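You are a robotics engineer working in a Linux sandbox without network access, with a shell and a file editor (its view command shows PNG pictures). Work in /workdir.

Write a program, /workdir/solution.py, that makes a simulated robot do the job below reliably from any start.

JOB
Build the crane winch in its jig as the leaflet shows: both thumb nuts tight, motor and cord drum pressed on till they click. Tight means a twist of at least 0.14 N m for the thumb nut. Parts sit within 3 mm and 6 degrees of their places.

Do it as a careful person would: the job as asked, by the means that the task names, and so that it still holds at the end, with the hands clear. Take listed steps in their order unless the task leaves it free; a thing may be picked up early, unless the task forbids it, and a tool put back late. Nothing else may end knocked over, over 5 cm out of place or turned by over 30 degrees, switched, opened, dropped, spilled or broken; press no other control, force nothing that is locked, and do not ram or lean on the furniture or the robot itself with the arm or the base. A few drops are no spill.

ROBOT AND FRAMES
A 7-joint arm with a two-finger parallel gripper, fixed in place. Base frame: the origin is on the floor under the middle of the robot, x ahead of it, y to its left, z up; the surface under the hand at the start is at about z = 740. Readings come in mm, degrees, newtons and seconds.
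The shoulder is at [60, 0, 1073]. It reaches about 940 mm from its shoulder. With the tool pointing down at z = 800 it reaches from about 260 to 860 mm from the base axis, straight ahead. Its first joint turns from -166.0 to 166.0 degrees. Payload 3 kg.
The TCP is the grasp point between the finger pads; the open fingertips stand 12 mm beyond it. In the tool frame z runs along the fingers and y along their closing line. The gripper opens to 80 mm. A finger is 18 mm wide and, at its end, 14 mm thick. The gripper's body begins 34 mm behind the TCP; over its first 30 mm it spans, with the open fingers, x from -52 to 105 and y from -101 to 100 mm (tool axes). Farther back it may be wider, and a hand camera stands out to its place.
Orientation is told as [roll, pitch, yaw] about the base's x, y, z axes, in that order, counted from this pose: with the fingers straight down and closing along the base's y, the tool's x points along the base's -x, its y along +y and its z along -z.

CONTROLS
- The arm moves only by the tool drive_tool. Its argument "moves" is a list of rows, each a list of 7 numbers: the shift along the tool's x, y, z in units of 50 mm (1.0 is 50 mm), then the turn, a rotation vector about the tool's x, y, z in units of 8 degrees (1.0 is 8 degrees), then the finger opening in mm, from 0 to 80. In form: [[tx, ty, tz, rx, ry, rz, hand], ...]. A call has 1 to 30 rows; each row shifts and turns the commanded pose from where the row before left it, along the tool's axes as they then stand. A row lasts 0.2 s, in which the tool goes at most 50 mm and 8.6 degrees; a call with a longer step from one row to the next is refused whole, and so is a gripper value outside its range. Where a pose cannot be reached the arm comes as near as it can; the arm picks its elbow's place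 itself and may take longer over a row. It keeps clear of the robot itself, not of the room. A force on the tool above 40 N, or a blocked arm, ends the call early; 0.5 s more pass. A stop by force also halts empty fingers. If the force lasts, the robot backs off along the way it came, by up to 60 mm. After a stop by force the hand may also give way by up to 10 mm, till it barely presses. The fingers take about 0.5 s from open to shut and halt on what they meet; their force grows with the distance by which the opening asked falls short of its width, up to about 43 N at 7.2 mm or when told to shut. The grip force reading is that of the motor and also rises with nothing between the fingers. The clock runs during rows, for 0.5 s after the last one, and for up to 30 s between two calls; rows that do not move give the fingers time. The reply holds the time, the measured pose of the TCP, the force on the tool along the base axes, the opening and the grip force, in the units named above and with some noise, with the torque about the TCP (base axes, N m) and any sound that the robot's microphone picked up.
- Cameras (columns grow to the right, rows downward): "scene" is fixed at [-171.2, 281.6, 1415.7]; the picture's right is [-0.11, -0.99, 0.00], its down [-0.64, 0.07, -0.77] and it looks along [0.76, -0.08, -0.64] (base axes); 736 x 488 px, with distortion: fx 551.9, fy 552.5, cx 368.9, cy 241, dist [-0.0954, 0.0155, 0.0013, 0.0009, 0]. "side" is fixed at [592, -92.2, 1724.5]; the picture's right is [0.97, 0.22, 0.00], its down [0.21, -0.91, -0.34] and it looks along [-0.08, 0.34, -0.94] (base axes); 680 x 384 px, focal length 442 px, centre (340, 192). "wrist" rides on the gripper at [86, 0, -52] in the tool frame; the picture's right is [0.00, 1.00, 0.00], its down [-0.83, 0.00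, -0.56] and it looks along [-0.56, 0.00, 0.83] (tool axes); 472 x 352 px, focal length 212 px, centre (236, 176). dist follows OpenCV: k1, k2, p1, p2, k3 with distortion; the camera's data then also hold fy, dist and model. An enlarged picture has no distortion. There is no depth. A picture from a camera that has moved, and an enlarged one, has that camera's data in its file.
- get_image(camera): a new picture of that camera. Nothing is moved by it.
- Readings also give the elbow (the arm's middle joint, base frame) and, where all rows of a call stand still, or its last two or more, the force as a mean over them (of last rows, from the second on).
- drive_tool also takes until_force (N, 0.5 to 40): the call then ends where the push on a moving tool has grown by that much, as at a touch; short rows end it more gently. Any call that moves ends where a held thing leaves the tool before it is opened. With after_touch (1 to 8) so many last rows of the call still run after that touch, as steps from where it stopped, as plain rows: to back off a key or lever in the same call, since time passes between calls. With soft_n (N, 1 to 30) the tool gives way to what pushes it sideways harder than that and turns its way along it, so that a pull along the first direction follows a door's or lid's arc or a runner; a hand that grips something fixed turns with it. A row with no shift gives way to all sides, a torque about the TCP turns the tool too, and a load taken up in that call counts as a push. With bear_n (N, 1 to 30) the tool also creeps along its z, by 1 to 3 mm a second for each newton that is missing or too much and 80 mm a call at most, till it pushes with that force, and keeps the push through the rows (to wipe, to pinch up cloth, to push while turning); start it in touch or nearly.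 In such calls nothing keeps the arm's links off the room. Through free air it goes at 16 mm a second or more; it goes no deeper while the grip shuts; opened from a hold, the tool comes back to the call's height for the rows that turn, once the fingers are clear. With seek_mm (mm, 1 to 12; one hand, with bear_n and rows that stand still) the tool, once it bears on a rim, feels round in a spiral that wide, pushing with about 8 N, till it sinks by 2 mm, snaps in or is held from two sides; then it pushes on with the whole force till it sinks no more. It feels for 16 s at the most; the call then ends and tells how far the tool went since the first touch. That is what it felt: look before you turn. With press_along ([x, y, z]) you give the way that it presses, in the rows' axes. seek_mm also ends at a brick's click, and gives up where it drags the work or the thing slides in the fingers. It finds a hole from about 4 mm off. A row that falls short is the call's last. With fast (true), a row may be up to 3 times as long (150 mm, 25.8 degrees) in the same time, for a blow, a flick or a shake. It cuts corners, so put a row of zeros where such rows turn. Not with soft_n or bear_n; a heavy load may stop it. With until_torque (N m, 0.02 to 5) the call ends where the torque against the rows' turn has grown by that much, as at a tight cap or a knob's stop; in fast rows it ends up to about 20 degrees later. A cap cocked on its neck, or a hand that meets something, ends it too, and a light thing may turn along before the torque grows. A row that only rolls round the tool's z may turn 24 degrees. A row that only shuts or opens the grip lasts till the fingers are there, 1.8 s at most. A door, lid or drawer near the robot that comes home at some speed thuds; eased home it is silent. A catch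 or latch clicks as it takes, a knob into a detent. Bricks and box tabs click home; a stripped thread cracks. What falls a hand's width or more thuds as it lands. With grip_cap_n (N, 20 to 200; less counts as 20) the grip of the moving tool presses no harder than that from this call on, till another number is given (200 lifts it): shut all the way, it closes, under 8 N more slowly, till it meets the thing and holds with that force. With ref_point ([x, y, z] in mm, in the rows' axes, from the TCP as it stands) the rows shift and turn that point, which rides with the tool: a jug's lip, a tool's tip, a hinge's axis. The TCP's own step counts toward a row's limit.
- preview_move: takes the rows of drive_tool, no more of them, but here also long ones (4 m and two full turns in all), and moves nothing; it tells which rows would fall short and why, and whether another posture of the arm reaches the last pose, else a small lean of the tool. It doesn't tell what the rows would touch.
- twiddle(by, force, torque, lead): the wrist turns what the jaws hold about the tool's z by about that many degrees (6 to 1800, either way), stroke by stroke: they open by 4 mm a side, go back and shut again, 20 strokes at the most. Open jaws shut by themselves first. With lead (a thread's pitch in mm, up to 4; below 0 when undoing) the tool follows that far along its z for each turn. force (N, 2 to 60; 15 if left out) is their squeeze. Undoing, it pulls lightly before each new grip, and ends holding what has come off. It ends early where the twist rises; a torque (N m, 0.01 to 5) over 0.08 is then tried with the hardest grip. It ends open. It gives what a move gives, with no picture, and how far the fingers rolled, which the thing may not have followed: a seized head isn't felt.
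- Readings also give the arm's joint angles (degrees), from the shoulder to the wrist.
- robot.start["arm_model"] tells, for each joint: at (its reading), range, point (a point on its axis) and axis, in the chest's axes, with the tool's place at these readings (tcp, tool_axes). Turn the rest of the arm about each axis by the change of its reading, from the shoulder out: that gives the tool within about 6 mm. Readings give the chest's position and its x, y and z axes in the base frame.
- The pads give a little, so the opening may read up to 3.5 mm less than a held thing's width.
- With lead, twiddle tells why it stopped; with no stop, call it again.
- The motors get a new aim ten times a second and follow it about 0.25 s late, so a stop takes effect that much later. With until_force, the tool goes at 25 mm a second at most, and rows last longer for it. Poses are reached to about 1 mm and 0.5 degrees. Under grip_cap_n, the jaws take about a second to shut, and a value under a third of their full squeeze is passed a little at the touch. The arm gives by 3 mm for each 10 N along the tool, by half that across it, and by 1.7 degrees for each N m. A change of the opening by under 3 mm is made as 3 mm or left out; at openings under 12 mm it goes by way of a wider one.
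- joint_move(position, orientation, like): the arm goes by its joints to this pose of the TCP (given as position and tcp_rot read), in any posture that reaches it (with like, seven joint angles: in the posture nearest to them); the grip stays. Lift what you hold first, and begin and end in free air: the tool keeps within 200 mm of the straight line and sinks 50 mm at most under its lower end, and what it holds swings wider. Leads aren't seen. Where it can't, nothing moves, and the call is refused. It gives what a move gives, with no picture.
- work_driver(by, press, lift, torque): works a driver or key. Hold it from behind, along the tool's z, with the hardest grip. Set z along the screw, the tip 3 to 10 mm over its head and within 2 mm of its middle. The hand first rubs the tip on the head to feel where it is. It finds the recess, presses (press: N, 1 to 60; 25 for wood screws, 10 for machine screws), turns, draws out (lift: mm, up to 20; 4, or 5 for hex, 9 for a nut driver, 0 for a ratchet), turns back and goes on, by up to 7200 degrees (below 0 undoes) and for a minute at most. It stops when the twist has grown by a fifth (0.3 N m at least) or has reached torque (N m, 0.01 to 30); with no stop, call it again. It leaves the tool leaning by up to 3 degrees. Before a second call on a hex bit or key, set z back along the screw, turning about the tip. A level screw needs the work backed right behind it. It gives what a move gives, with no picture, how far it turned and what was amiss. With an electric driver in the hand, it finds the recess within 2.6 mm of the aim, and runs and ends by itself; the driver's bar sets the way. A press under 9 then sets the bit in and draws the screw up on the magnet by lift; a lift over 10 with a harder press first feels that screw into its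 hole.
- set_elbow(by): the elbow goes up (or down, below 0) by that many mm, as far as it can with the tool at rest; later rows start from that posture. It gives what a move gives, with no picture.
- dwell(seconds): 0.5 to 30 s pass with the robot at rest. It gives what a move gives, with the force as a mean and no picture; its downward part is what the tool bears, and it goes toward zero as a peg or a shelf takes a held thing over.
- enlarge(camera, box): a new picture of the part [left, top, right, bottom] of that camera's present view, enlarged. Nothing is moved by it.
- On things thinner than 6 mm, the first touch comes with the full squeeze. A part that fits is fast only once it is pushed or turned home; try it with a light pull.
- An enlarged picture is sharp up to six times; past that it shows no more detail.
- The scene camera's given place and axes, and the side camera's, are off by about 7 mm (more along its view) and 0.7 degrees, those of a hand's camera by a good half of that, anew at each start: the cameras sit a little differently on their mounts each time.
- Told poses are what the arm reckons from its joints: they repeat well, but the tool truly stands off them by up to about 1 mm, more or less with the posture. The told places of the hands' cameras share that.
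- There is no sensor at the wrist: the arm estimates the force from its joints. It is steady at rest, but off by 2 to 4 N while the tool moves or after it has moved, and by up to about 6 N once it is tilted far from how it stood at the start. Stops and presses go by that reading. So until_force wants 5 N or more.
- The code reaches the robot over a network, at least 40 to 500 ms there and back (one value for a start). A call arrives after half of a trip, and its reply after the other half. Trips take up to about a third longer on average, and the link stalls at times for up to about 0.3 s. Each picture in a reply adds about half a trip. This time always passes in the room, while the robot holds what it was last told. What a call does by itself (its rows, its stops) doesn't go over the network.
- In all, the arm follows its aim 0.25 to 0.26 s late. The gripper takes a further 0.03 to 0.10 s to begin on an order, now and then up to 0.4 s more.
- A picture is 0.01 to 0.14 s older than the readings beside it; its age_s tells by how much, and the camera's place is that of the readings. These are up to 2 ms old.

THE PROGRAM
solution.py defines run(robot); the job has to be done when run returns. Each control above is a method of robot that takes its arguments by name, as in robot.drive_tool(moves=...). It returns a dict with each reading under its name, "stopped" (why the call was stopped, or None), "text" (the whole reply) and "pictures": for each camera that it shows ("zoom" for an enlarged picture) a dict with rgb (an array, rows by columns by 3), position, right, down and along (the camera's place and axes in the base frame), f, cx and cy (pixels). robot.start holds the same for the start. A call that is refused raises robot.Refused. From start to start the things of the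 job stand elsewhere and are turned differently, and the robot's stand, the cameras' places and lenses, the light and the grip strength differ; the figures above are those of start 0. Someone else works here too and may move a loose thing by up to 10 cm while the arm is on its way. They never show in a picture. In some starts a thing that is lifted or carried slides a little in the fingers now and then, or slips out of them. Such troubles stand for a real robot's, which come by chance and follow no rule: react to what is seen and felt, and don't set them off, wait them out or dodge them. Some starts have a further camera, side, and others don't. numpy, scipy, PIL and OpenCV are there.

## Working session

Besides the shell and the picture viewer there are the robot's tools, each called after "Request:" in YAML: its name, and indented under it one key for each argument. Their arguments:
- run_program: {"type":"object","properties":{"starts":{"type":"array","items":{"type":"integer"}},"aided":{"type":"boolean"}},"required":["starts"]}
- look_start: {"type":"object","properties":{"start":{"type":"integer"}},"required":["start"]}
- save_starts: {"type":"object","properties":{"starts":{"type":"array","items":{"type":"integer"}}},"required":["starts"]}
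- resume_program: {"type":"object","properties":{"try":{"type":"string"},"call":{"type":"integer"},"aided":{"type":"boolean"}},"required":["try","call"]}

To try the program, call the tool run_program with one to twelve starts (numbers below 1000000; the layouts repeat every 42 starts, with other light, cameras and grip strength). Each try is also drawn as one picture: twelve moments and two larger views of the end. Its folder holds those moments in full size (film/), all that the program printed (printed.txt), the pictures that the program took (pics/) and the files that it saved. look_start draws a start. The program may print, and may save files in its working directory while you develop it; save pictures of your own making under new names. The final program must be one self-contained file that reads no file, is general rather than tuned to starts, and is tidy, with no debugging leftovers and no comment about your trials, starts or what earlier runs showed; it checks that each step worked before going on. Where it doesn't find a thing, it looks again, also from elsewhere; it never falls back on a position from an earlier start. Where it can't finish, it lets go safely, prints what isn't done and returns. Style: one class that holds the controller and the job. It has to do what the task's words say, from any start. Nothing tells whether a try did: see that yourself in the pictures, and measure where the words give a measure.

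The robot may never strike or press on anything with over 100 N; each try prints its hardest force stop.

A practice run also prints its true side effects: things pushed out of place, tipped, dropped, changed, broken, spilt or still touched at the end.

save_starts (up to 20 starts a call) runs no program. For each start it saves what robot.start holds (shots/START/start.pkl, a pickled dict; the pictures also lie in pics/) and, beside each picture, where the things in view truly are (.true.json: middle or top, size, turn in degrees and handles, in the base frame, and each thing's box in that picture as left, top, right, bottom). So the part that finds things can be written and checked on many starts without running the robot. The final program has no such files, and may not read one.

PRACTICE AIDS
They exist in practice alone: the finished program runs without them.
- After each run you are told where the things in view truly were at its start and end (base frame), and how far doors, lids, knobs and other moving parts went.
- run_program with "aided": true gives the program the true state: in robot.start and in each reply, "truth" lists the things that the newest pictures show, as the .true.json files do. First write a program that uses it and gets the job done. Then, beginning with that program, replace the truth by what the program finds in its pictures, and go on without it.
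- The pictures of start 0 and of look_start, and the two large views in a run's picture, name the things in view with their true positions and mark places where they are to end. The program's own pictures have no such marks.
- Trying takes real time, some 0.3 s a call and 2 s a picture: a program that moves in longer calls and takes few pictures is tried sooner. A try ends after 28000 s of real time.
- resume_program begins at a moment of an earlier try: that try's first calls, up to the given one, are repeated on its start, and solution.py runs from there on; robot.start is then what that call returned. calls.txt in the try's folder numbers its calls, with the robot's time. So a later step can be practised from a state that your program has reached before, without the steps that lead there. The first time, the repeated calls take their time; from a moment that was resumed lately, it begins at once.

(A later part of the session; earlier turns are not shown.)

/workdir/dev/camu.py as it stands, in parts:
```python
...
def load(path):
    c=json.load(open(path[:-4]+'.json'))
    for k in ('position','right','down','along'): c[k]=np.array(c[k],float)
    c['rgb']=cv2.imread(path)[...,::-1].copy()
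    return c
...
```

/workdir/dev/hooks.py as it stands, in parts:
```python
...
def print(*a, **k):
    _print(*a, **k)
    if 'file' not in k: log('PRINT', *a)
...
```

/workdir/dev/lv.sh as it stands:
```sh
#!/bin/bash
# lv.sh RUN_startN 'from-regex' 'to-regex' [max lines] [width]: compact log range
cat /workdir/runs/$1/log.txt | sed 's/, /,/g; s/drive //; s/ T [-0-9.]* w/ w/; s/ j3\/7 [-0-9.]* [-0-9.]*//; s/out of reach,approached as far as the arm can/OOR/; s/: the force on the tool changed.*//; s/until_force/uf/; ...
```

View /workdir/dev/m1.png

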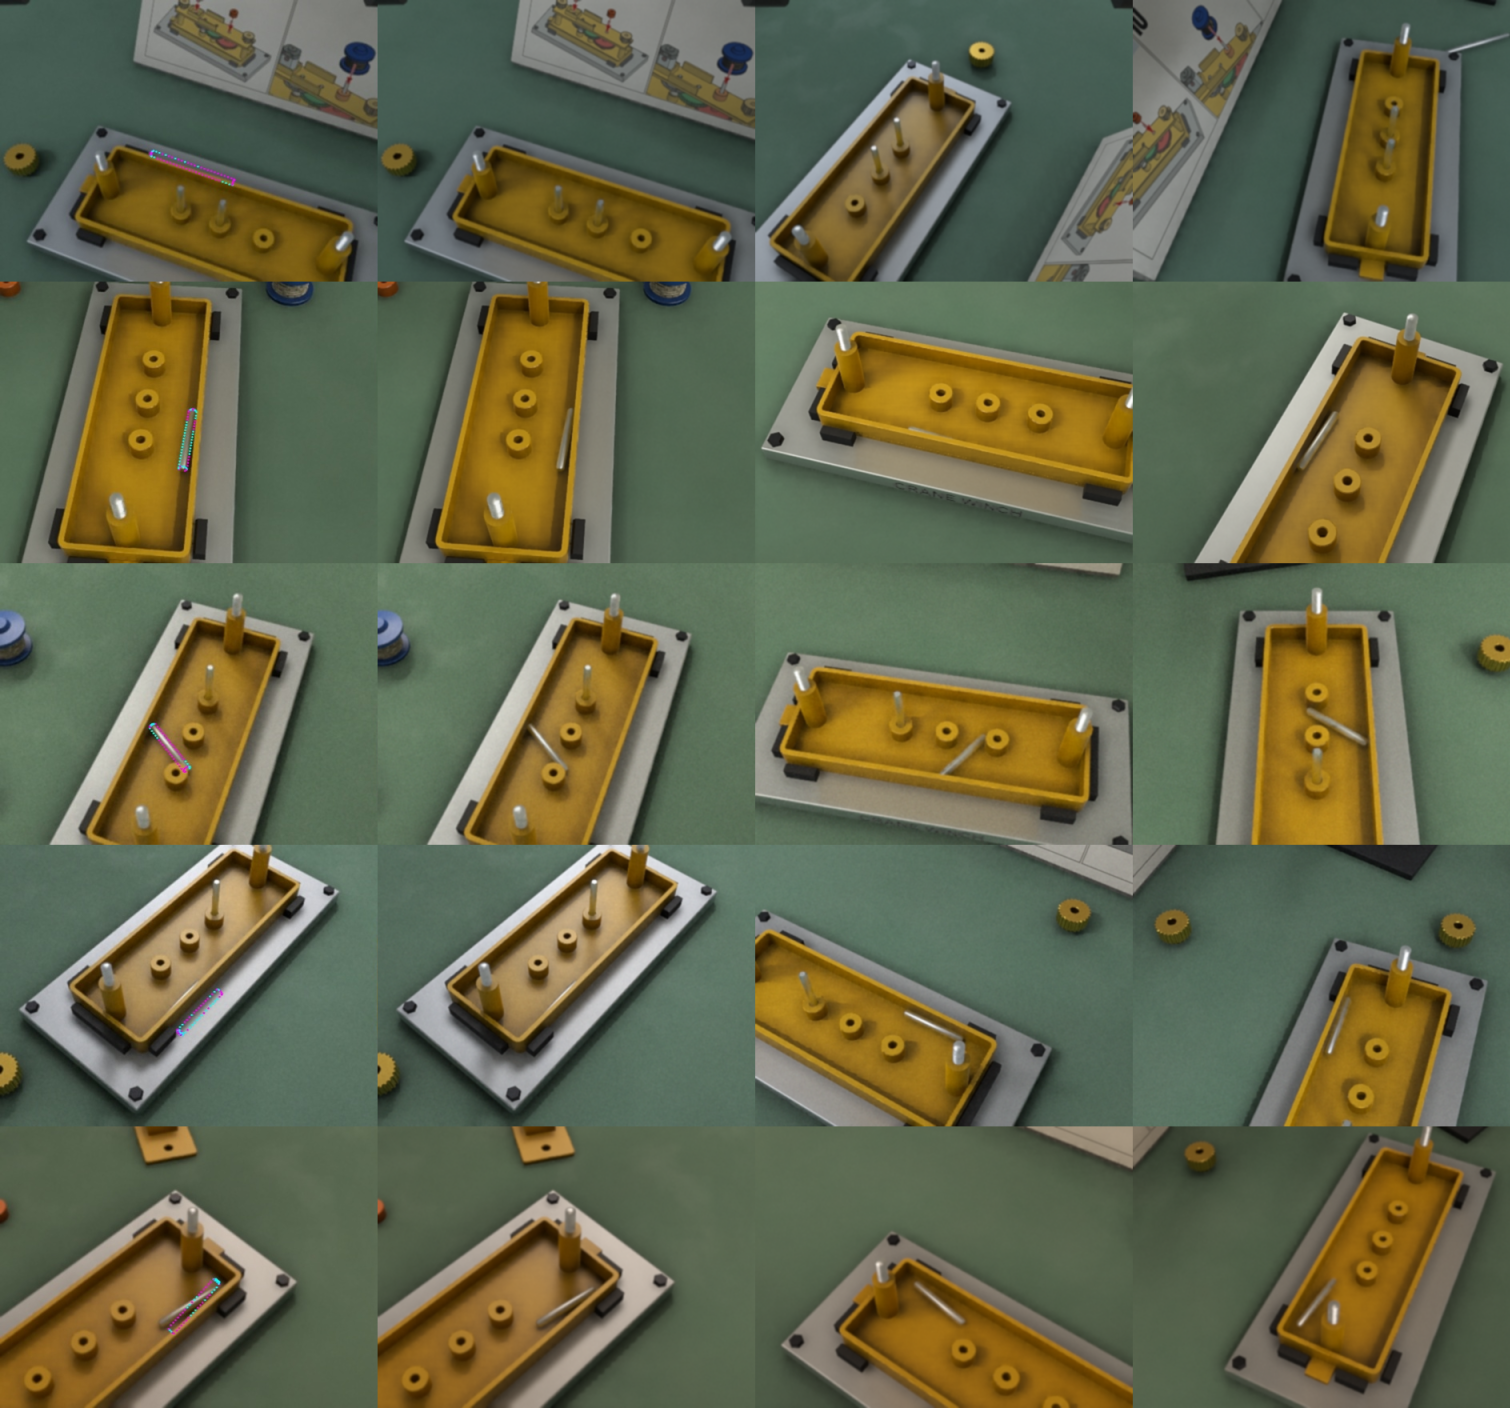

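```bash
cd /workdir && dev/lv.sh 032_start13 'GRIP left shaft at .96' 'comb' 30 230; echo; dev/lv.sh 032_start8 'GRIP long shaft at .204' '>> comb' 50 150; dev/lv.sh 032_start2 'FOUND long shaft' '<< mount' 200 150 | grep -v 'REC\|^>>\|^<<' | head -12
```

```text
   GRIP left shaft at [96.0,-118.7,2.9] tilt 90.0 yaw -3 pitch -25 roll 0 wrist -86 in-hand tilt 64 hold [-12.0,0.0,29.7] (16,4) 0.6s
#102 t246 n13  p [107.73,-119.42,44.6] [0.0,-25.5,177.0] F [-3.0,-2.0,-0.5] w 15.6 g 0.1  
#103 t247 n1  p [108.22,-119.49,34.9] [0.0,-25.6,177.0] F [-2.4,-2.1,0.2] w 15.6 g 0.1  
#104 t249 n5 {'uf': 10} p [107.59,-119.56,15.0] [0.0,-25.5,177.0] F [-1.1,-1.9,-0.2] w 15.6 g 0.2  
#105 t250 n3  p [107.59,-119.56,15.1] [0.0,-25.5,177.0] F [-1.1,-1.9,-0.1] w 2.6 g 42.3  
<< pick left shaft  
>> insert left shaft
#106 t252 n7  p [108.15,-119.28,39.8] [0.0,-25.5,177.0] F [-1.3,-0.4,-0.4] w 2.6 g 42.0  
#107 t259 n25  p [-16.91,-17.76,73.2] [0.3,57.6,-124.0] F [-2.2,-0.8,0.7] w 2.6 g 41.7  {'OOR': 'row 21 (row 21: joint 5 at its end (1 is at the shoulder); s'}
#108 t260 n4  p [-16.48,-17.19,73.2] [0.3,58.1,-124.1] F [-3.1,-0.9,0.9] w 2.6 g 41.8  {'OOR': 'row 1 (row 1: joint 5 at its end (1 is at the shoulder); sho'}
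PRINT Trying again: the left shaft was held up on its way.
>> put_down
#109 t262 n4  p [-16.41,-17.54,98.1] [0.3,58.0,-124.1] F [-2.2,-2.0,0.4] w 2.6 g 42.0  
#110 t265 n11  p [-183.38,-38.52,57.4] [0.4,62.0,-134.7] F [-1.9,-1.5,0.3] w 2.6 g 42.0  
#111 t269 n21 {'uf': 6.0} p [-184.02,-38.59,28.9] [0.4,62.0,-134.8] F [-3.1,-1.4,1.3] w 2.6 g 41.8 STOP 17
<< put_down  
#112 t270 n3  p [-184.09,-39.23,28.8] [0.4,62.0,-134.8] F [-2.2,-1.1,-0.8] w 11.7 g 0.0  
#113 t272 n5  p [-184.23,-39.51,73.6] [0.4,62.0,-134.7] F [-3.2,-1.2,-0.3] w 11.7 g 0.0  
#114 t275 n10  p [-183.24,-40.5,359.0] [-0.3,62.1,224.6] F [-2.4,-1.4,0.4] w 11.7 g 0.1  
#115 t279 joint n0 {'position': [491.92618463162074,126.25280602652377,1100.0],'orientation': [0.0,0.0,61.29373701280629],'like': [16.293737012806286,-20.0,0.0,135.0,0.0,60.0,-45.0]} p [-71.11,-130.06,358.6] [0.0,-0.1,106.0] F [-2
    TEXT torque: [0.16,-0.08,0.0]
>> comb left shaft

   GRIP long shaft at [204.3,-119.1,1.2] tilt 87.2 yaw 0 pitch 45 roll 0 wrist 86 in-hand tilt 42 hold [-11.9,-0.0,50.6] (16,4) 0.3s
#127 t251 n30  p [225.52,-117.0,143.2] [0.3,45.4,0.8] F [1.0,1.3,1.4] w 16.3 g 0.1  
#128 t252 n5  p [225.52,-117.15,44.6] [0.3,45.3,0.8] F [0.3,1.3,0.5] w 16.3 g 0.0  
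#129 t253 n1  p [225.38,-117.15,33.7] [0.2,45.4,0.8] F [0.5,1.7,1.4] w 16.3 g 0.0  
#130 t255 n5 {'uf': 10} p [225.31,-116.79,14.6] [0.3,45.3,0.8] F [0.6,2.0,3.4] w 16.3 g 0.1  
#131 t257 n7  p [225.52,-119.27,14.7] [0.2,45.3,0.8] F [-0.6,1.4,4.0] w 16.3 g 0.3  
#132 t258 n3  p [225.81,-119.27,14.6] [0.2,45.3,0.8] F [-0.9,1.7,4.9] w 2.3 g 35.1  
<< pick long shaft  
>> insert long shaft
#133 t260 n7  p [225.31,-119.34,38.8] [0.2,45.3,0.8] F [-0.7,1.8,-0.8] w 2.3 g 35.1  
#134 t266 n25  p [27.15,-12.45,84.3] [-0.2,-41.9,74.8] F [1.4,0.1,-1.0] w 2.7 g 34.9  
    TRUE in hand [-5.8,0.7,-24.5] tilt 177 mine [-5.6,0.1,-24.7] tilt 0.1
   fit43 long shaft q=0.87 d [-0.06,-0.16,-0.75,0.48,0.12,-0.16] at [30.06,-0.68,32.37] 74.3 tilt 0.6
   fit44 case q=0.79 d [-0.35,-0.21,-0.46,0.0,0.04,-0.04] at [-0.06,-0.87,9.41] -0.0 tilt 0.1
#137 t268 n4  p [27.08,-12.1,75.7] [-0.8,-41.7,75.6] F [-0.3,0.0,-1.4] w 2.7 g 35.3  
    TRUE in hand [-6.2,0.7,-24.6] tilt 176 mine [-6.2,0.1,-25.2] tilt 0.4
   fit45 long shaft q=0.83 d [-0.01,-0.45,-0.38,0.36,0.06,-0.44] at [30.72,-0.59,24.12] 74.5 tilt 0.3
   fit46 case q=0.76 d [0.11,0.01,-0.13,-0.01,0.05,0.04] at [0.05,-0.85,9.28] 0.0 tilt 0.1
#140 t270 n7  p [26.16,-12.17,75.5] [-0.8,-41.6,75.6] F [1.1,0.6,0.1] w 2.7 g 34.5  
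#141 t272 n7  p [26.16,-12.73,75.8] [-0.8,-41.6,75.6] F [2.0,0.2,0.8] w 2.7 g 35.4  
#142 t275 n8 {'uf': 6.0} p [26.8,-11.96,72.4] [-0.8,-41.9,75.7] F [1.8,-0.3,1.3] w 2.7 g 35.0 STOP 8
#143 t276 n2  p [26.94,-11.67,78.6] [-0.9,-41.9,75.7] F [1.6,0.1,-0.7] w 2.7 g 34.7  
#144 t277 n3  p [26.37,-11.39,75.3] [-0.9,-41.9,75.7] F [1.9,0.6,0.3] w 2.7 g 34.8  
    TRUE in hand [-6.7,0.7,-25.0] tilt 175 mine [-5.9,-0.3,-25.0] tilt 0.1
   fit47 long shaft q=0.82 d [-0.06,-0.12,-0.02,0.18,0.06,-0.12] at [29.87,0.29,24.12] 74.8 tilt 0.2
   fit48 case q=0.77 d [-0.36,-0.44,0.42,0.0,0.03,0.0] at [-0.31,-1.29,9.7] 0.0 tilt 0.1
#147 t280 n7  p [27.01,-11.74,75.4] [-0.9,-41.9,75.7] F [1.6,0.7,0.2] w 2.7 g 35.1  
#148 t282 n7  p [26.52,-12.24,75.6] [-0.9,-41.9,75.7] F [1.5,0.3,-0.2] w 2.7 g 35.3  
#149 t283 n8 {'uf': 6.0} p [26.45,-12.31,73.2] [-0.9,-41.9,75.7] F [1.6,0.9,-0.5] w 2.7 g 35.3  {'OOR': 'row 4 (row 4: joint 6 at its end (1 is at the
#150 t284 n2  p [26.52,-11.96,79.4] [-0.9,-42.0,75.7] F [1.3,1.0,-1.4] w 2.7 g 35.3  
#151 t285 n3  p [26.31,-13.72,75.8] [-0.5,-41.5,75.5] F [1.2,1.4,-1.5] w 2.7 g 35.1  
    TRUE in hand [-6.6,0.4,-24.4] tilt 175 mine [-5.7,-0.0,-24.7] tilt 0.5
   fit49 long shaft q=0.81 d [-0.08,-0.14,0.16,0.04,0.07,-0.14] at [29.58,-2.38,24.71] 74.9 tilt 0.5
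   fit50 case q=0.77 d [-0.12,-0.05,-0.12,-0.0,0.0,0.09] at [-0.44,-1.34,9.58] 0.1 tilt 0.1
#154 t288 n7  p [26.31,-13.72,75.6] [-0.5,-41.5,75.5] F [1.5,1.4,-0.8] w 2.7 g 34.9  
#155 t290 n7  p [26.17,-13.58,76.3] [-0.5,-41.5,75.5] F [1.6,1.4,-0.9] w 2.7 g 35.5  
#156 t292 n9 {'uf': 6.0} p [25.6,-13.16,72.7] [-0.5,-41.5,75.5] F [1.1,0.4,0.8] w 2.7 g 35.2 STOP 7
#157 t292 n2  p [25.88,-13.3,77.9] [-0.5,-41.5,75.5] F [0.5,0.2,-0.4] w 2.7 g 35.2  
#158 t294 n3  p [25.95,-12.66,75.3] [0.0,-41.8,75.1] F [0.8,0.1,0.4] w 2.7 g 35.3  
    TRUE in hand [-6.7,0.5,-23.7] tilt 174 mine [-5.6,-0.1,-24.5] tilt 0.4
   fit51 long shaft q=0.81 d [-0.05,-0.21,0.03,-0.16,0.06,-0.21] at [29.25,-1.02,24.15] 74.7 tilt 0.2
   fit52 case q=0.75 d [0.34,0.01,-0.04,-0.0,0.02,-0.02] at [-0.1,-1.33,9.54] 0.1 tilt 0.1
#161 t295 n8 {'uf': 6.0} p [25.88,-12.73,76.3] [0.0,-41.8,75.1] F [1.1,0.2,0.2] w 2.7 g 34.7  {'OOR': 'row 2 (row 2: joint 6 at its end (1 is at the s
#162 t296 n3  p [27.44,-13.02,74.4] [0.0,-41.8,75.6] F [1.3,0.3,-0.3] w 2.7 g 34.8  
    TRUE in hand [-6.9,-0.3,-23.6] tilt 174 mine [-5.7,-0.2,-24.6] tilt 0.2
   fit53 long shaft q=0.77 d [-0.11,-0.24,0.15,-0.17,0.09,-0.24] at [30.66,-1.45,23.35] 75.2 tilt 0.3
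   fit54 long shaft q=0.75 d [-0.0,-0.18,4.33,-0.19,2.12,-0.32] at [30.23,-3.08,27.14] 75.1 tilt 2.3
   fit55 long shaft q=0.88 d [-2.68,-0.1,0.06,-0.26,2.47,-0.19] at [29.42,-5.97,22.82] 75.3 tilt 2.6
   fit56 case q=0.76 d [-0.24,-0.13,0.05,0.0,0.01,0.14] at [-0.34,-1.47,9.59] 0.2 tilt 0.1
#165 t299 n7 {'uf': 6.0} p [28.07,-13.37,72.4] [0.0,-41.9,75.7] F [0.8,0.5,2.4] w 2.7 g 34.6  {'OOR': 'row 5 (row 5: joint 6 at its end (1 is at the s
   FOUND long shaft at [156.6,35.3,1.3] tilt 90.0 yaw 54
=== STATE grip107 after call 107
#108 t227 n12  p [155.42,34.16,58.0] [-0.1,25.0,225.0] F [1.1,-1.1,-1.5] w 18.5 g 0.0  
#109 t232 n16 {'uf': 8} p [155.7,34.87,16.3] [-0.1,24.9,225.0] F [1.0,-1.0,-1.4] w 18.5 g 0.1 STOP 16
#110 t233 n3  p [155.42,34.87,18.2] [-0.1,25.0,225.0] F [-0.2,0.0,2.4] w 0.0 g 25.6  
PRINT Trying again: the long shaft lies where it cannot be gripped well.
#111 t235 n3  p [155.35,34.79,18.4] [-0.1,24.9,225.0] F [0.9,-0.5,-0.4] w 9.9 g 0.1  
#112 t237 n5  p [155.21,34.65,61.4] [-0.1,24.9,225.0] F [1.6,-0.9,-1.2] w 9.9 g 0.1  
#113 t240 n11  p [205.87,58.28,178.8] [0.1,0.0,204.9] F [0.1,-0.6,-1.2] w 79.9 g 0.0  
#115 t244 n15  p [171.7,-17.08,178.8] [-0.2,-0.2,105.0] F [0.2,-0.4,1.2] w 79.9 g 0.1  
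#117 t249 n15  p [102.96,30.39,178.4] [0.0,-0.1,5.3] F [0.2,-0.7,-0.5] w 79.9 g 0.0  
   fit44 long shaft q=0.54 d [0.8,0.1,-0.67,0.42,-1.99,0.0] at [137.65,13.49,0.7] 45.4 tilt 88.4
```

```bash
cd /workdir && python - <<'E'
import pickle
for s in (0,7):
    d=pickle.load(open(f'shots/{s}/start.pkl','rb')); m=d['arm_model']; print(d['joint angles'],d['chest position'])
    if s==0:
        import pprint; pprint.pprint(m,width=200,compact=True)
E
grep -h 'out of reach' runs/032*/log.txt | grep -o 'joint [0-9,]* at its end\|meet the robot\|too far[^;]*' | sort | uniq -c; head -3 runs/032_start13/calls.txt | cut -c1-300
```

```text
[12.7, -23.1, 1.5, 151.4, 0.8, 51.8, 13.6] [0.0, 0.0, 1072.9]
{'at': [12.71, -23.11, 1.54, 151.38, 0.79, 51.78, 13.6],
 'axis': [[0.0, 0.0, 1.0], [-0.2201, 0.9755, 0.0], [-0.3828, -0.0864, 0.9198], [-0.2441, 0.9697, -0.0105], [0.7629, 0.1853, -0.6194], [-0.2358, 0.9718, 0.0003], [-0.0009, 0.0001, -1.0]],
 'point': [[60.0, 0.0, 0.0], [60.0, 0.0, 0.0], [-61.0, -27.3, 290.6], [12.5, -8.4, 323.0], [354.9, 75.9, 149.9], [354.9, 75.9, 149.9], [440.3, 96.6, 42.8]],
 'range': [[-164.0, 164.0], [-99.0, 99.0], [-164.0, 164.0], [6.0, 174.0], [-164.0, 164.0], [-33.0, 179.0], [-209.0, 119.0]],
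 'slides': [False, False, False, False, False, False, False],
 'tcp': [440.2, 96.6, -57.2],
 'tool_axes': [[-1.0, -0.0005, 0.0009], [-0.0006, 1.0, 0.0001], [-0.0009, 0.0001, -1.0]]}
[72.7, -27.6, 31.9, 151.5, 17.6, 53.7, 90.9] [-0.1, -0.1, 1072.9]
      9 joint 5 at its end
      4 joint 6 at its end
1 2.6 s drive_tool
2 2.8 s enlarge
3 6.3 s drive_tool
```

```bash
cd /workdir && wc -l src/*.py && cat src/a_geo.py src/b_parts.py
```

```text
  190 src/a_geo.py
  136 src/b_parts.py
  155 src/c_arm.py
  186 src/d_vision.py
  245 src/e_survey.py
  211 src/f_handle.py
  158 src/g_seat.py
   44 src/h_job.py
    3 src/z_run.py
 1328 total
"""Builds the crane winch in its jig.

Parts are spotted by colour, measured by fitting their edges in the wrist camera's pictures,
and set in place by touch. Lengths are in mm, angles in degrees, poses are 4 x 4 matrices.
The hand's frame has its origin at the TCP, z up the fingers and y along their closing line;
the wrist camera looks along its x.
"""
from collections import namedtuple
from contextlib import suppress
from itertools import product

import cv2
import numpy as np
from numpy.linalg import inv, norm
from scipy.optimize import least_squares
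from scipy.spatial.transform import Rotation

Box = namedtuple("Box", "x0 x1 y0 y1 z0 z1 edges", defaults=["tbv"])
Rod = namedtuple("Rod", "x y r z0 z1 edges teeth tip flat", defaults=["tbv", 0, 0, 99])
Picture = namedtuple("Picture", "camera f centre image hand width")
Grip = namedtuple("Grip", "x z yaws width cost", defaults=[0])


def twist(v):
    """The pose made of a shift v[:3] and a rotation vector v[3:]."""
    pose = np.eye(4)
    pose[:3, :3] = Rotation.from_rotvec(np.radians(v[3:6])).as_matrix()
    pose[:3, 3] = v[:3]
    return pose


def untwist(pose):
    return np.r_[pose[:3, 3], np.degrees(Rotation.from_matrix(pose[:3, :3]).as_rotvec())]


def frame(x=0.0, y=0.0, z=0.0, yaw=0.0):
    return twist([x, y, z, 0.0, 0.0, yaw])


def lean(pitch, roll=0.0):
    return twist([0.0, 0.0, 0.0, roll, pitch, 0.0])


def raised(pose, by):
    return frame(z=by) @ pose


def apply(pose, points):
    return np.asarray(points, float) @ pose[:3, :3].T + pose[:3, 3]


def wrap(angle):
    return (angle + 180) % 360 - 180


def yaw_of(pose):
    return np.degrees(np.arctan2(pose[1, 0] - pose[0, 1], pose[0, 0] + pose[1, 1]))


def tilt_of(pose):
    return np.degrees(np.arccos(np.clip(pose[2, 2], -1, 1)))


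def octant(normals):
    """For each normal the nearest of eight directions in a half turn."""
    return np.round(np.arctan2(normals[:, 1], normals[:, 0]) * 8 / np.pi).astype(int) % 8


def grid(reach, height, step):
    """The points of a block about the origin."""
    return np.array(list(product(*(np.arange(-(r // step), r // step + 1) * step for r in (reach, reach, height)))))


def ring(x, y, r, z):
    return Rod(x, y, r, z, z, "t")


def bore(r, z0, z1):
    return [ring(0, 0, r, z0), ring(0, 0, r, z1)]


def outline(shape, step, eye=None):
    """Points and directions along the top (t), bottom (b) and upright (v) edges of a shape."""
    points, along = [], []

    def line(a, b):
        a, b = np.array(a, float), np.array(b, float)
        length = norm(b - a)
        trim = min(0.2, 2.0 / length)
        s = np.linspace(trim, 1 - trim, int(min(length / step, 40)) + 2)
        points.append(a + s[:, None] * (b - a))
        along.append(np.tile((b - a) / length, (len(s), 1)))

    for s in shape:
        levels = [z for z, key in ((s.z1, "t"), (s.z0, "b")) if key in s.edges or eye is None]
        if isinstance(s, Box):
            corners = [(s.x0, s.y0), (s.x1, s.y0), (s.x1, s.y1), (s.x0, s.y1)]
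            for a, b in zip(corners, corners[1:] + corners[:1]):
                for z in levels:
                    line((*a, z), (*b, z))
                if "v" in s.edges:
                    line((*a, s.z0), (*a, s.z1))
            continue
        if s.teeth:
            a = (np.arange(s.teeth)[:, None] + (-0.14, 0.14, 0.33, 0.67)).ravel() * 2 * np.pi / s.teeth
            r = np.tile((s.tip, s.tip, s.r, s.r), s.teeth)
            for z, every in ((s.z1, 1), (s.z0, 4)):
                corners = np.c_[s.x + r * np.cos(a), s.y + r * np.sin(a), np.full(len(a), z)]
                sides = (np.roll(corners, -1, 0) - corners)[::every]
                points.append(corners[::every] + sides / 2)
                along.append(sides / norm(sides, axis=1, keepdims=True))
            continue
        a = np.linspace(0, 2 * np.pi, int(np.clip(2 * np.pi * s.r / step, 12, 120)), endpoint=False)
        y = np.clip(s.r * np.sin(a), -s.flat, s.flat)
        for z in levels:
            points.append(np.c_[s.x + s.r * np.cos(a), s.y + y, np.full(len(a), z)])
            along.append(np.c_[-np.sin(a), np.cos(a) * (np.abs(y) < s.flat), np.zeros(len(a))])
        if "v" not in s.edges:
            continue
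        sides = np.arange(4) * np.pi / 2
        if eye is not None:
            dx, dy = eye[0] - s.x, eye[1] - s.y
            if np.hypot(dx, dy) < 2 * s.r:
                continue
            sides = np.arctan2(dy, dx) + np.array([-1, 1]) * np.arccos(s.r / np.hypot(dx, dy))
        for b in sides:
            y = np.clip(s.r * np.sin(b), -s.flat, s.flat)
            foot = (s.x + np.sign(np.cos(b)) * np.sqrt(max(s.r ** 2 - y ** 2, 0)), s.y + y)
            line((*foot, s.z0), (*foot, s.z1))
    return np.vstack(points), np.vstack(along)


def hidden(shape, eye, points, grow):
    """Tells which points the shape, grown by so many mm, hides from the eye."""
    ray = eye - points
    ray[np.abs(ray) < 1e-9] = 1e-9
    out = np.zeros(len(points), bool)
    for s in shape:
        if s.z1 == s.z0:
            continue
        slabs = [(2, s.z0, s.z1)]
        near, far = np.zeros(len(points)), np.ones(len(points))
        if isinstance(s, Box):
            slabs += [(0, s.x0, s.x1), (1, s.y0, s.y1)]
        else:
            slabs.append((1, s.y - s.flat, s.y + s.flat))
            o = points[:, :2] - (s.x, s.y)
            a, b = (ray[:, :2] ** 2).sum(1), (o * ray[:, :2]).sum(1)
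            root = np.sqrt(np.maximum(b * b - a * ((o ** 2).sum(1) - (s.r + grow) ** 2), 0))
            near, far = np.maximum(near, (-b - root) / a), np.minimum(far, (-b + root) / a)
        for k, low, high in slabs:
            t0, t1 = (low - grow - points[:, k]) / ray[:, k], (high + grow - points[:, k]) / ray[:, k]
            near, far = np.maximum(near, np.minimum(t0, t1)), np.minimum(far, np.maximum(t0, t1))
        out |= near < far
    return out


def distance(shape, points):
    """How far the nearest point is from the shape; below zero where it is inside."""
    nearest = np.inf
    for s in shape:
        up = np.abs(points[:, 2] - (s.z0 + s.z1) / 2) - (s.z1 - s.z0) / 2
        if isinstance(s, Box):
            out = np.c_[np.abs(points[:, 0] - (s.x0 + s.x1) / 2) - (s.x1 - s.x0) / 2,
                        np.abs(points[:, 1] - (s.y0 + s.y1) / 2) - (s.y1 - s.y0) / 2, up]
        else:
            out = np.c_[np.hypot(points[:, 0] - s.x, points[:, 1] - s.y) - s.r, up]
        gaps = norm(np.maximum(out, 0), axis=1) + np.minimum(out.max(1), 0)
        nearest = min(nearest, gaps.min(initial=np.inf))
    return nearest


def mirrored(*boxes):
    """The boxes and their mirror images across y = 0."""
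    return [b for box in boxes for b in (box, box._replace(y0=-box.y1, y1=-box.y0))]


def fingers(width, bulge=0.0):
    half = width / 2
    return mirrored(Box(-9, 9, half - bulge, half + 14.5, -12, 9), Box(-10.5, 10.5, half + 1, half + 27, 8, 40))


def shaft(length):
    return [Rod(0, 0, 2, 0.7, length - 0.7), Rod(0, 0, 1.3, 0, length, "t")]


def gear(teeth, root, tip, z0, z1):
    return [Rod(0, 0, root, z0, z1, "", teeth, tip), Rod(0, 0, 4.5, 0, 19.7), *bore(2.15, 0, 19.7)]


# The hand without its fingers: palm, connector, camera and wrist.
PALM = [Box(-26, 26, -101, 101, 34, 100), Box(22, 52, -22, 22, 42, 100), Box(-110, -74, -20, 20, 40, 90),
        Box(-90, 0, -25, 25, 60, 100), Rod(0, 0, 60, 100, 330)]
CORNERS = np.array([corner for box in PALM[:3] for corner in product(box[0:2], box[2:4], box[4:5])])
MOUNT = frame(-86.38, 0, 51.0) @ lean(-34.22) @ frame(yaw=90) @ lean(0, 180)
VIEW = np.array([472, 352])
FOCUS = 211.7
SHOULDER = np.array([60.0, 0.0, 1073.0])
TOOL_AXES = np.array([-1, 1, -1, -1, 1, -1])
TABLE = 740.0

BOSSES = (-20, 4, 30)
STUDS = (-67, 67)
SOCKET = -40.6
SHAPES = {
    "jig": [Box(-99.8, 99.8, -45.8, 45.8, 0, 10, "t"), Box(76.9, 82.3, -20, 20, 10, 17),
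            *mirrored(Box(56.2, 72.2, 28.7, 34.1, 10, 17), Box(-72.2, -56.2, 28.7, 34.1, 10, 17),
                      Box(-82.3, -76.9, 8, 24, 10, 17))],
    "tray": [Box(-99.7, 99.7, -47.8, 47.8, 0, 6, "tb"), Rod(68, 27.5, 9.8, 6, 16.4),
             *(Rod(x, 30.5, 5.9, 6, 16.4) for x in (-75, -30, 15))],
    "case": [Box(-76.1, 76.1, -28, 28, 0, 3.2, "b"), Box(-73.6, 73.6, -25.5, 25.5, 0, 3.2, "t"),
             *mirrored(Box(-76.1, 76.1, 25.5, 28, 0, 13, "t")),
             Box(-76.1, -73.6, -28, 28, 0, 13, "t"), Box(73.6, 76.1, -28, 28, 0, 13, "t"),
             Box(-86, -76.1, -6.5, 6.5, 0, 4.2),
             *(s for x in BOSSES for s in (Rod(x, 0, 5.8, 3.2, 11.8), ring(x, 0, 2.1, 11.8))),
             *(s for x in STUDS for s in (Rod(x, 0, 5.6, 3.2, 32.7), Rod(x, 0, 2.5, 32.7, 45.8, "tv")))],
    "bridge": [Box(-76.1, 76.1, -17.1, 17.1, 0, 3, "tb"), ring(SOCKET, 0, 4.1, 3),
               *mirrored(Box(-26, 10, 14.6, 17.1, 3, 12.3, "tv"), Box(-51.3, -29.9, 8.2, 10, 3, 13, "tb")),
               Box(-53.1, -51.3, -10, 10, 3, 13), Box(-29.9, -28.1, -10, 10, 3, 13),
               *(ring(x, 0, 2.25, 3) for x in BOSSES), *(ring(x, 0, 2.8, 3) for x in STUDS)],
    "left shaft": shaft(35),
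    "middle shaft": shaft(35),
    "long shaft": shaft(58),
    "red gear": gear(40, 19.0, 21.05, 3.05, 7.6),
    "green gear": gear(36, 17.0, 19.05, 9.1, 13.6) + [Rod(0, 0, 6.2, 2.6, 9.1, "bv")],
    "white gear": gear(56, 17.5, 18.8, 14.9, 19.45) + [Rod(0, 0, 6.2, 8.6, 14.9, "bv")],
    "left nut": [Rod(0, 0, 6, 0.5, 5.2, "bv"), Rod(0, 0, 9.4, 5.2, 14, "", 24, 10.17), *bore(2.77, 0.5, 14)],
    "motor": [Rod(0, 0, 10, 9.7, 28.7, flat=7.55), Rod(0, 0, 10, 28.7, 33.7, "tv", flat=7.55),
              Box(-6.55, 6.55, -7.55, 7.55, 9.7, 28.7, "v"), Rod(0, 0, 4.9, 33.7, 36, "t"), ring(0, 0, 1, 37.1),
              Rod(0, 0, 3, 0.4, 5.6), Rod(0, 0, 3, 8, 9.7, "b")],
    "spacer": [Rod(0, 0, 7, 0.2, 7.9), *bore(2.25, 0.2, 7.9)],
    "drum": [Rod(0, 0, 15, 0, 3), Rod(0, 0, 10.7, 3, 16.8, "bv"), Rod(0, 0, 15, 16.8, 20),
             ring(0, 0, 7.1, 20), Rod(0, 0, 5, 20, 24, "t"), ring(0, 0, 2.1, 0)],
}
SHAPES["right nut"] = SHAPES["left nut"]
CLOUDS = {name: outline(shape, 4)[0] for name, shape in SHAPES.items()}
MIDDLES = {name: (cloud.min(0) + cloud.max(0)) / 2 for name, cloud in CLOUDS.items()}
TOOTHLESS = {name: [Rod(s.x, s.y, (s.r + s.tip) / 2, s.z0, s.z1) if getattr(s, "teeth", 0) else s for s in shape]
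             for name, shape in SHAPES.items()}
MOTOR_DOT = np.array([0, -7.55, 24.7])
LEAFLET_SLOPE = np.tan(np.radians(28))

# Colours as log(R/G), log(B/G) and log brightness, all relative to the green mat.
MAT_TINT = (-0.22, -0.19)
COLOURS = {"mat": (0, 0, 0), "yellow": (0.5, -1.3, 0.2), "brass": (0.42, -0.66, 0.2), "orange": (0.8, -0.6, 0.1),
           "red": (1.4, 0, -0.2), "green": (-0.7, -0.5, -0.2), "blue": (-0.29, 0.73, -0.2),
           "grey": (0.24, 0.15, 0.3), "black": (0.24, 0.15, -1.07)}

PAINT = {"tray": "black", "case": "yellow", "bridge": "yellow", "red gear": "red", "green gear": "green",
         "left nut": "brass", "right nut": "brass", "spacer": "orange", "drum": "blue"}

# How things look on the mat: half length, half width, height of what is seen.
LOOKS = {"jig": (100, 46, 8), "tray": (100, 48, 5), "case": (77, 29, 8), "bridge": (76, 17, 3),
         "drum": (15, 15, 15), "spacer": (6, 6, 5), "left nut": (9, 9, 10), "right nut": (9, 9, 10)}

TRAY_SLOTS = {"left shaft": frame(15, 30.5, 6), "middle shaft": frame(-30, 30.5, 6),
              "long shaft": frame(-75, 30.5, 6), "red gear": frame(0, -20, 6), "green gear": frame(65, -20, 6),
              "white gear": frame(-65, -20, 6), "motor": frame(68, 27.5, 8)}

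# The steps in the leaflet's order: each part's seat in the case (the case's is in the jig), how far above
# its seat it first meets something, and how far above it may stay under a light push.
SEATS = {"case": (frame(0, 0, 10), 7, 2), "left shaft": (frame(-20, 0, 3.2), 8.6, 2),
         "middle shaft": (frame(4, 0, 3.2), 8.6, 2), "long shaft": (frame(30, 0, 3.2), 8.6, 2),
         "red gear": (frame(30, 0, 11.8), 49.4, 2), "green gear": (frame(4, 0, 11.8), 26.4, 2),
         "white gear": (frame(-20, 0, 11.8), 26.4, 2), "bridge": (frame(0, 0, 32.7), 28.5, 2.5),
         "left nut": (frame(-67, 0, 35.7), 10.1, 7.5), "right nut": (frame(67, 0, 35.7), 10.1, 7.5),
         "motor": (frame(SOCKET, 0, 26.6), 9.8, 6), "spacer": (frame(30, 0, 35.7), 25.5, 2.5),
         "drum": (frame(30, 0, 45), 16.2, 5)}
STROKE = 200
PITCH = 0.8
# The twists in N m at which a nut's last strokes stop; a weak grip slips before the higher one.
TWISTS = (0.3, 0.3, 0.3, 0.17, 0.17, 0.17)
KEYED = ("case", "bridge", "motor")
PRESSED = ("motor", "drum")
NUTS = ("left nut", "right nut")
SHAFTS = ("left shaft", "middle shaft", "long shaft")
PLATES = ("case", "bridge")
REVERSIBLE = (*SHAFTS, "spacer")
SLENDER = (*SHAFTS, "motor")
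PECKS = ((0, 0), (0.9, 0), (-0.9, 0), (0, 0.9), (0, -0.9), (0, 0), (1.9, 0), (-1.9, 0), (1.1, 1.2), (-1.1, -1.2),
         (1.1, -1.2), (-1.1, 1.2), (3, 0), (-3, 0))
AXLES = {"red gear": "long shaft", "green gear": "middle shaft", "white gear": "left shaft", "bridge": "long shaft",
         "spacer": "long shaft", "drum": "long shaft"}

# Grips: where along the part, the fingertips' height over its foot, the hand's yaws, the width held.
ANY_YAW = range(0, 360, 15)
GRIPS = {"case": [Grip(0, 1.8, (0, 180), 56), Grip(-67, 15, ANY_YAW, 11.2, 8), Grip(67, 15, ANY_YAW, 11.2, 8)],
         "left shaft": [Grip(0, 19, ANY_YAW, 4)], "middle shaft": [Grip(0, 19, ANY_YAW, 4)],
         "long shaft": [Grip(0, 36, ANY_YAW, 4)], "red gear": [Grip(0, 9, ANY_YAW, 9)],
         "green gear": [Grip(0, 3.5, ANY_YAW, 36)], "white gear": [Grip(0, 7, ANY_YAW, 36)],
         "bridge": [Grip(-7, 1.5, (0, 180), 34.2), Grip(SOCKET, 4.5, (90, 270), 25, 8)],
         "left nut": [Grip(0, 2, ANY_YAW, 19.7)], "right nut": [Grip(0, 2, ANY_YAW, 19.7)],
         "motor": [Grip(0, 21, (0, 180), 15.2)], "spacer": [Grip(0, 1.5, ANY_YAW, 14)],
         "drum": [Grip(0, 2, ANY_YAW, 30)]}

# Grips for a part that has tumbled, with the height of the point that the pads take.
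TUMBLED_GRIPS = {"case": [Grip(0, 10, (0, 180), 56), *(Grip(x, 27, ANY_YAW, 11.2, 8) for x in STUDS)],
                 "left shaft": [Grip(0, 28, ANY_YAW, 4), Grip(0, 18, ANY_YAW, 4, 8)],
                 "long shaft": [Grip(0, 46, ANY_YAW, 4), Grip(0, 29, ANY_YAW, 4, 8)],
                 "red gear": [Grip(0, 5.3, ANY_YAW, 41)], "green gear": [Grip(0, 11.3, ANY_YAW, 37)],
                 "white gear": [Grip(0, 17.2, ANY_YAW, 37)],
                 "bridge": [Grip(-7, 10, (0, 180), 34.2), Grip(SOCKET, 11, (90, 270), 25, 8)],
                 "left nut": [Grip(0, 9.6, ANY_YAW, 19.7)],
                 "motor": [Grip(0, 29, (0, 180), 15.2), Grip(0, 29, (45, 75, 105, 135, 225, 255, 285, 315), 20, 4)],
                 "spacer": [Grip(0, 4, ANY_YAW, 14)], "drum": [Grip(0, 10, ANY_YAW, 30)]}
TUMBLED_GRIPS.update({"middle shaft": TUMBLED_GRIPS["left shaft"], "right nut": TUMBLED_GRIPS["left nut"]})
# How far the hand may pitch with its fingertips at the table.
PITCH_RANGE = (-25.5, 45.5)
# How a part may lie in the fingers: as it was taken, slid down, pushed aside, slid far down. Each has the share of
# found edges under which it is tried, its handicap, how far the part has sunk, and the spread about that.
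HOLDS = ((1.0, 0, 0, (0.3, 0.7, 0.7, 1, 0.4, 1.5)), (0.8, 0.1, 0, (0.05, 0.7, 3, 1, 6, 2)),
         (0.8, 0.15, 0, (1.5, 0.7, 0.3, 1, 3, 2)), (0.55, 0.15, 13, (1, 0.7, 4, 1, 6, 2)))


def attitudes(name):
    """The ways in which a dropped part may have come to rest."""
    if name in PLATES:
        tilts = ((0, 0), (9, 0), (-9, 0), (0, 17), (0, -17))
        return [frame(yaw=yaw) @ lean(*tilt) for yaw in range(0, 360, 5) for tilt in tilts]
    step = 9 if name in SHAFTS else 15
    return [frame(yaw=yaw) @ lean(tilt) @ frame(yaw=spin)
            for tilt in range(0, 91 if name in REVERSIBLE else 181, step)
            for yaw in np.linspace(0, 360, int(360 * np.sin(np.radians(tilt)) / step) + 1, endpoint=False)
            for spin in (range(0, 180, 45) if name == "motor" else [0])]
```

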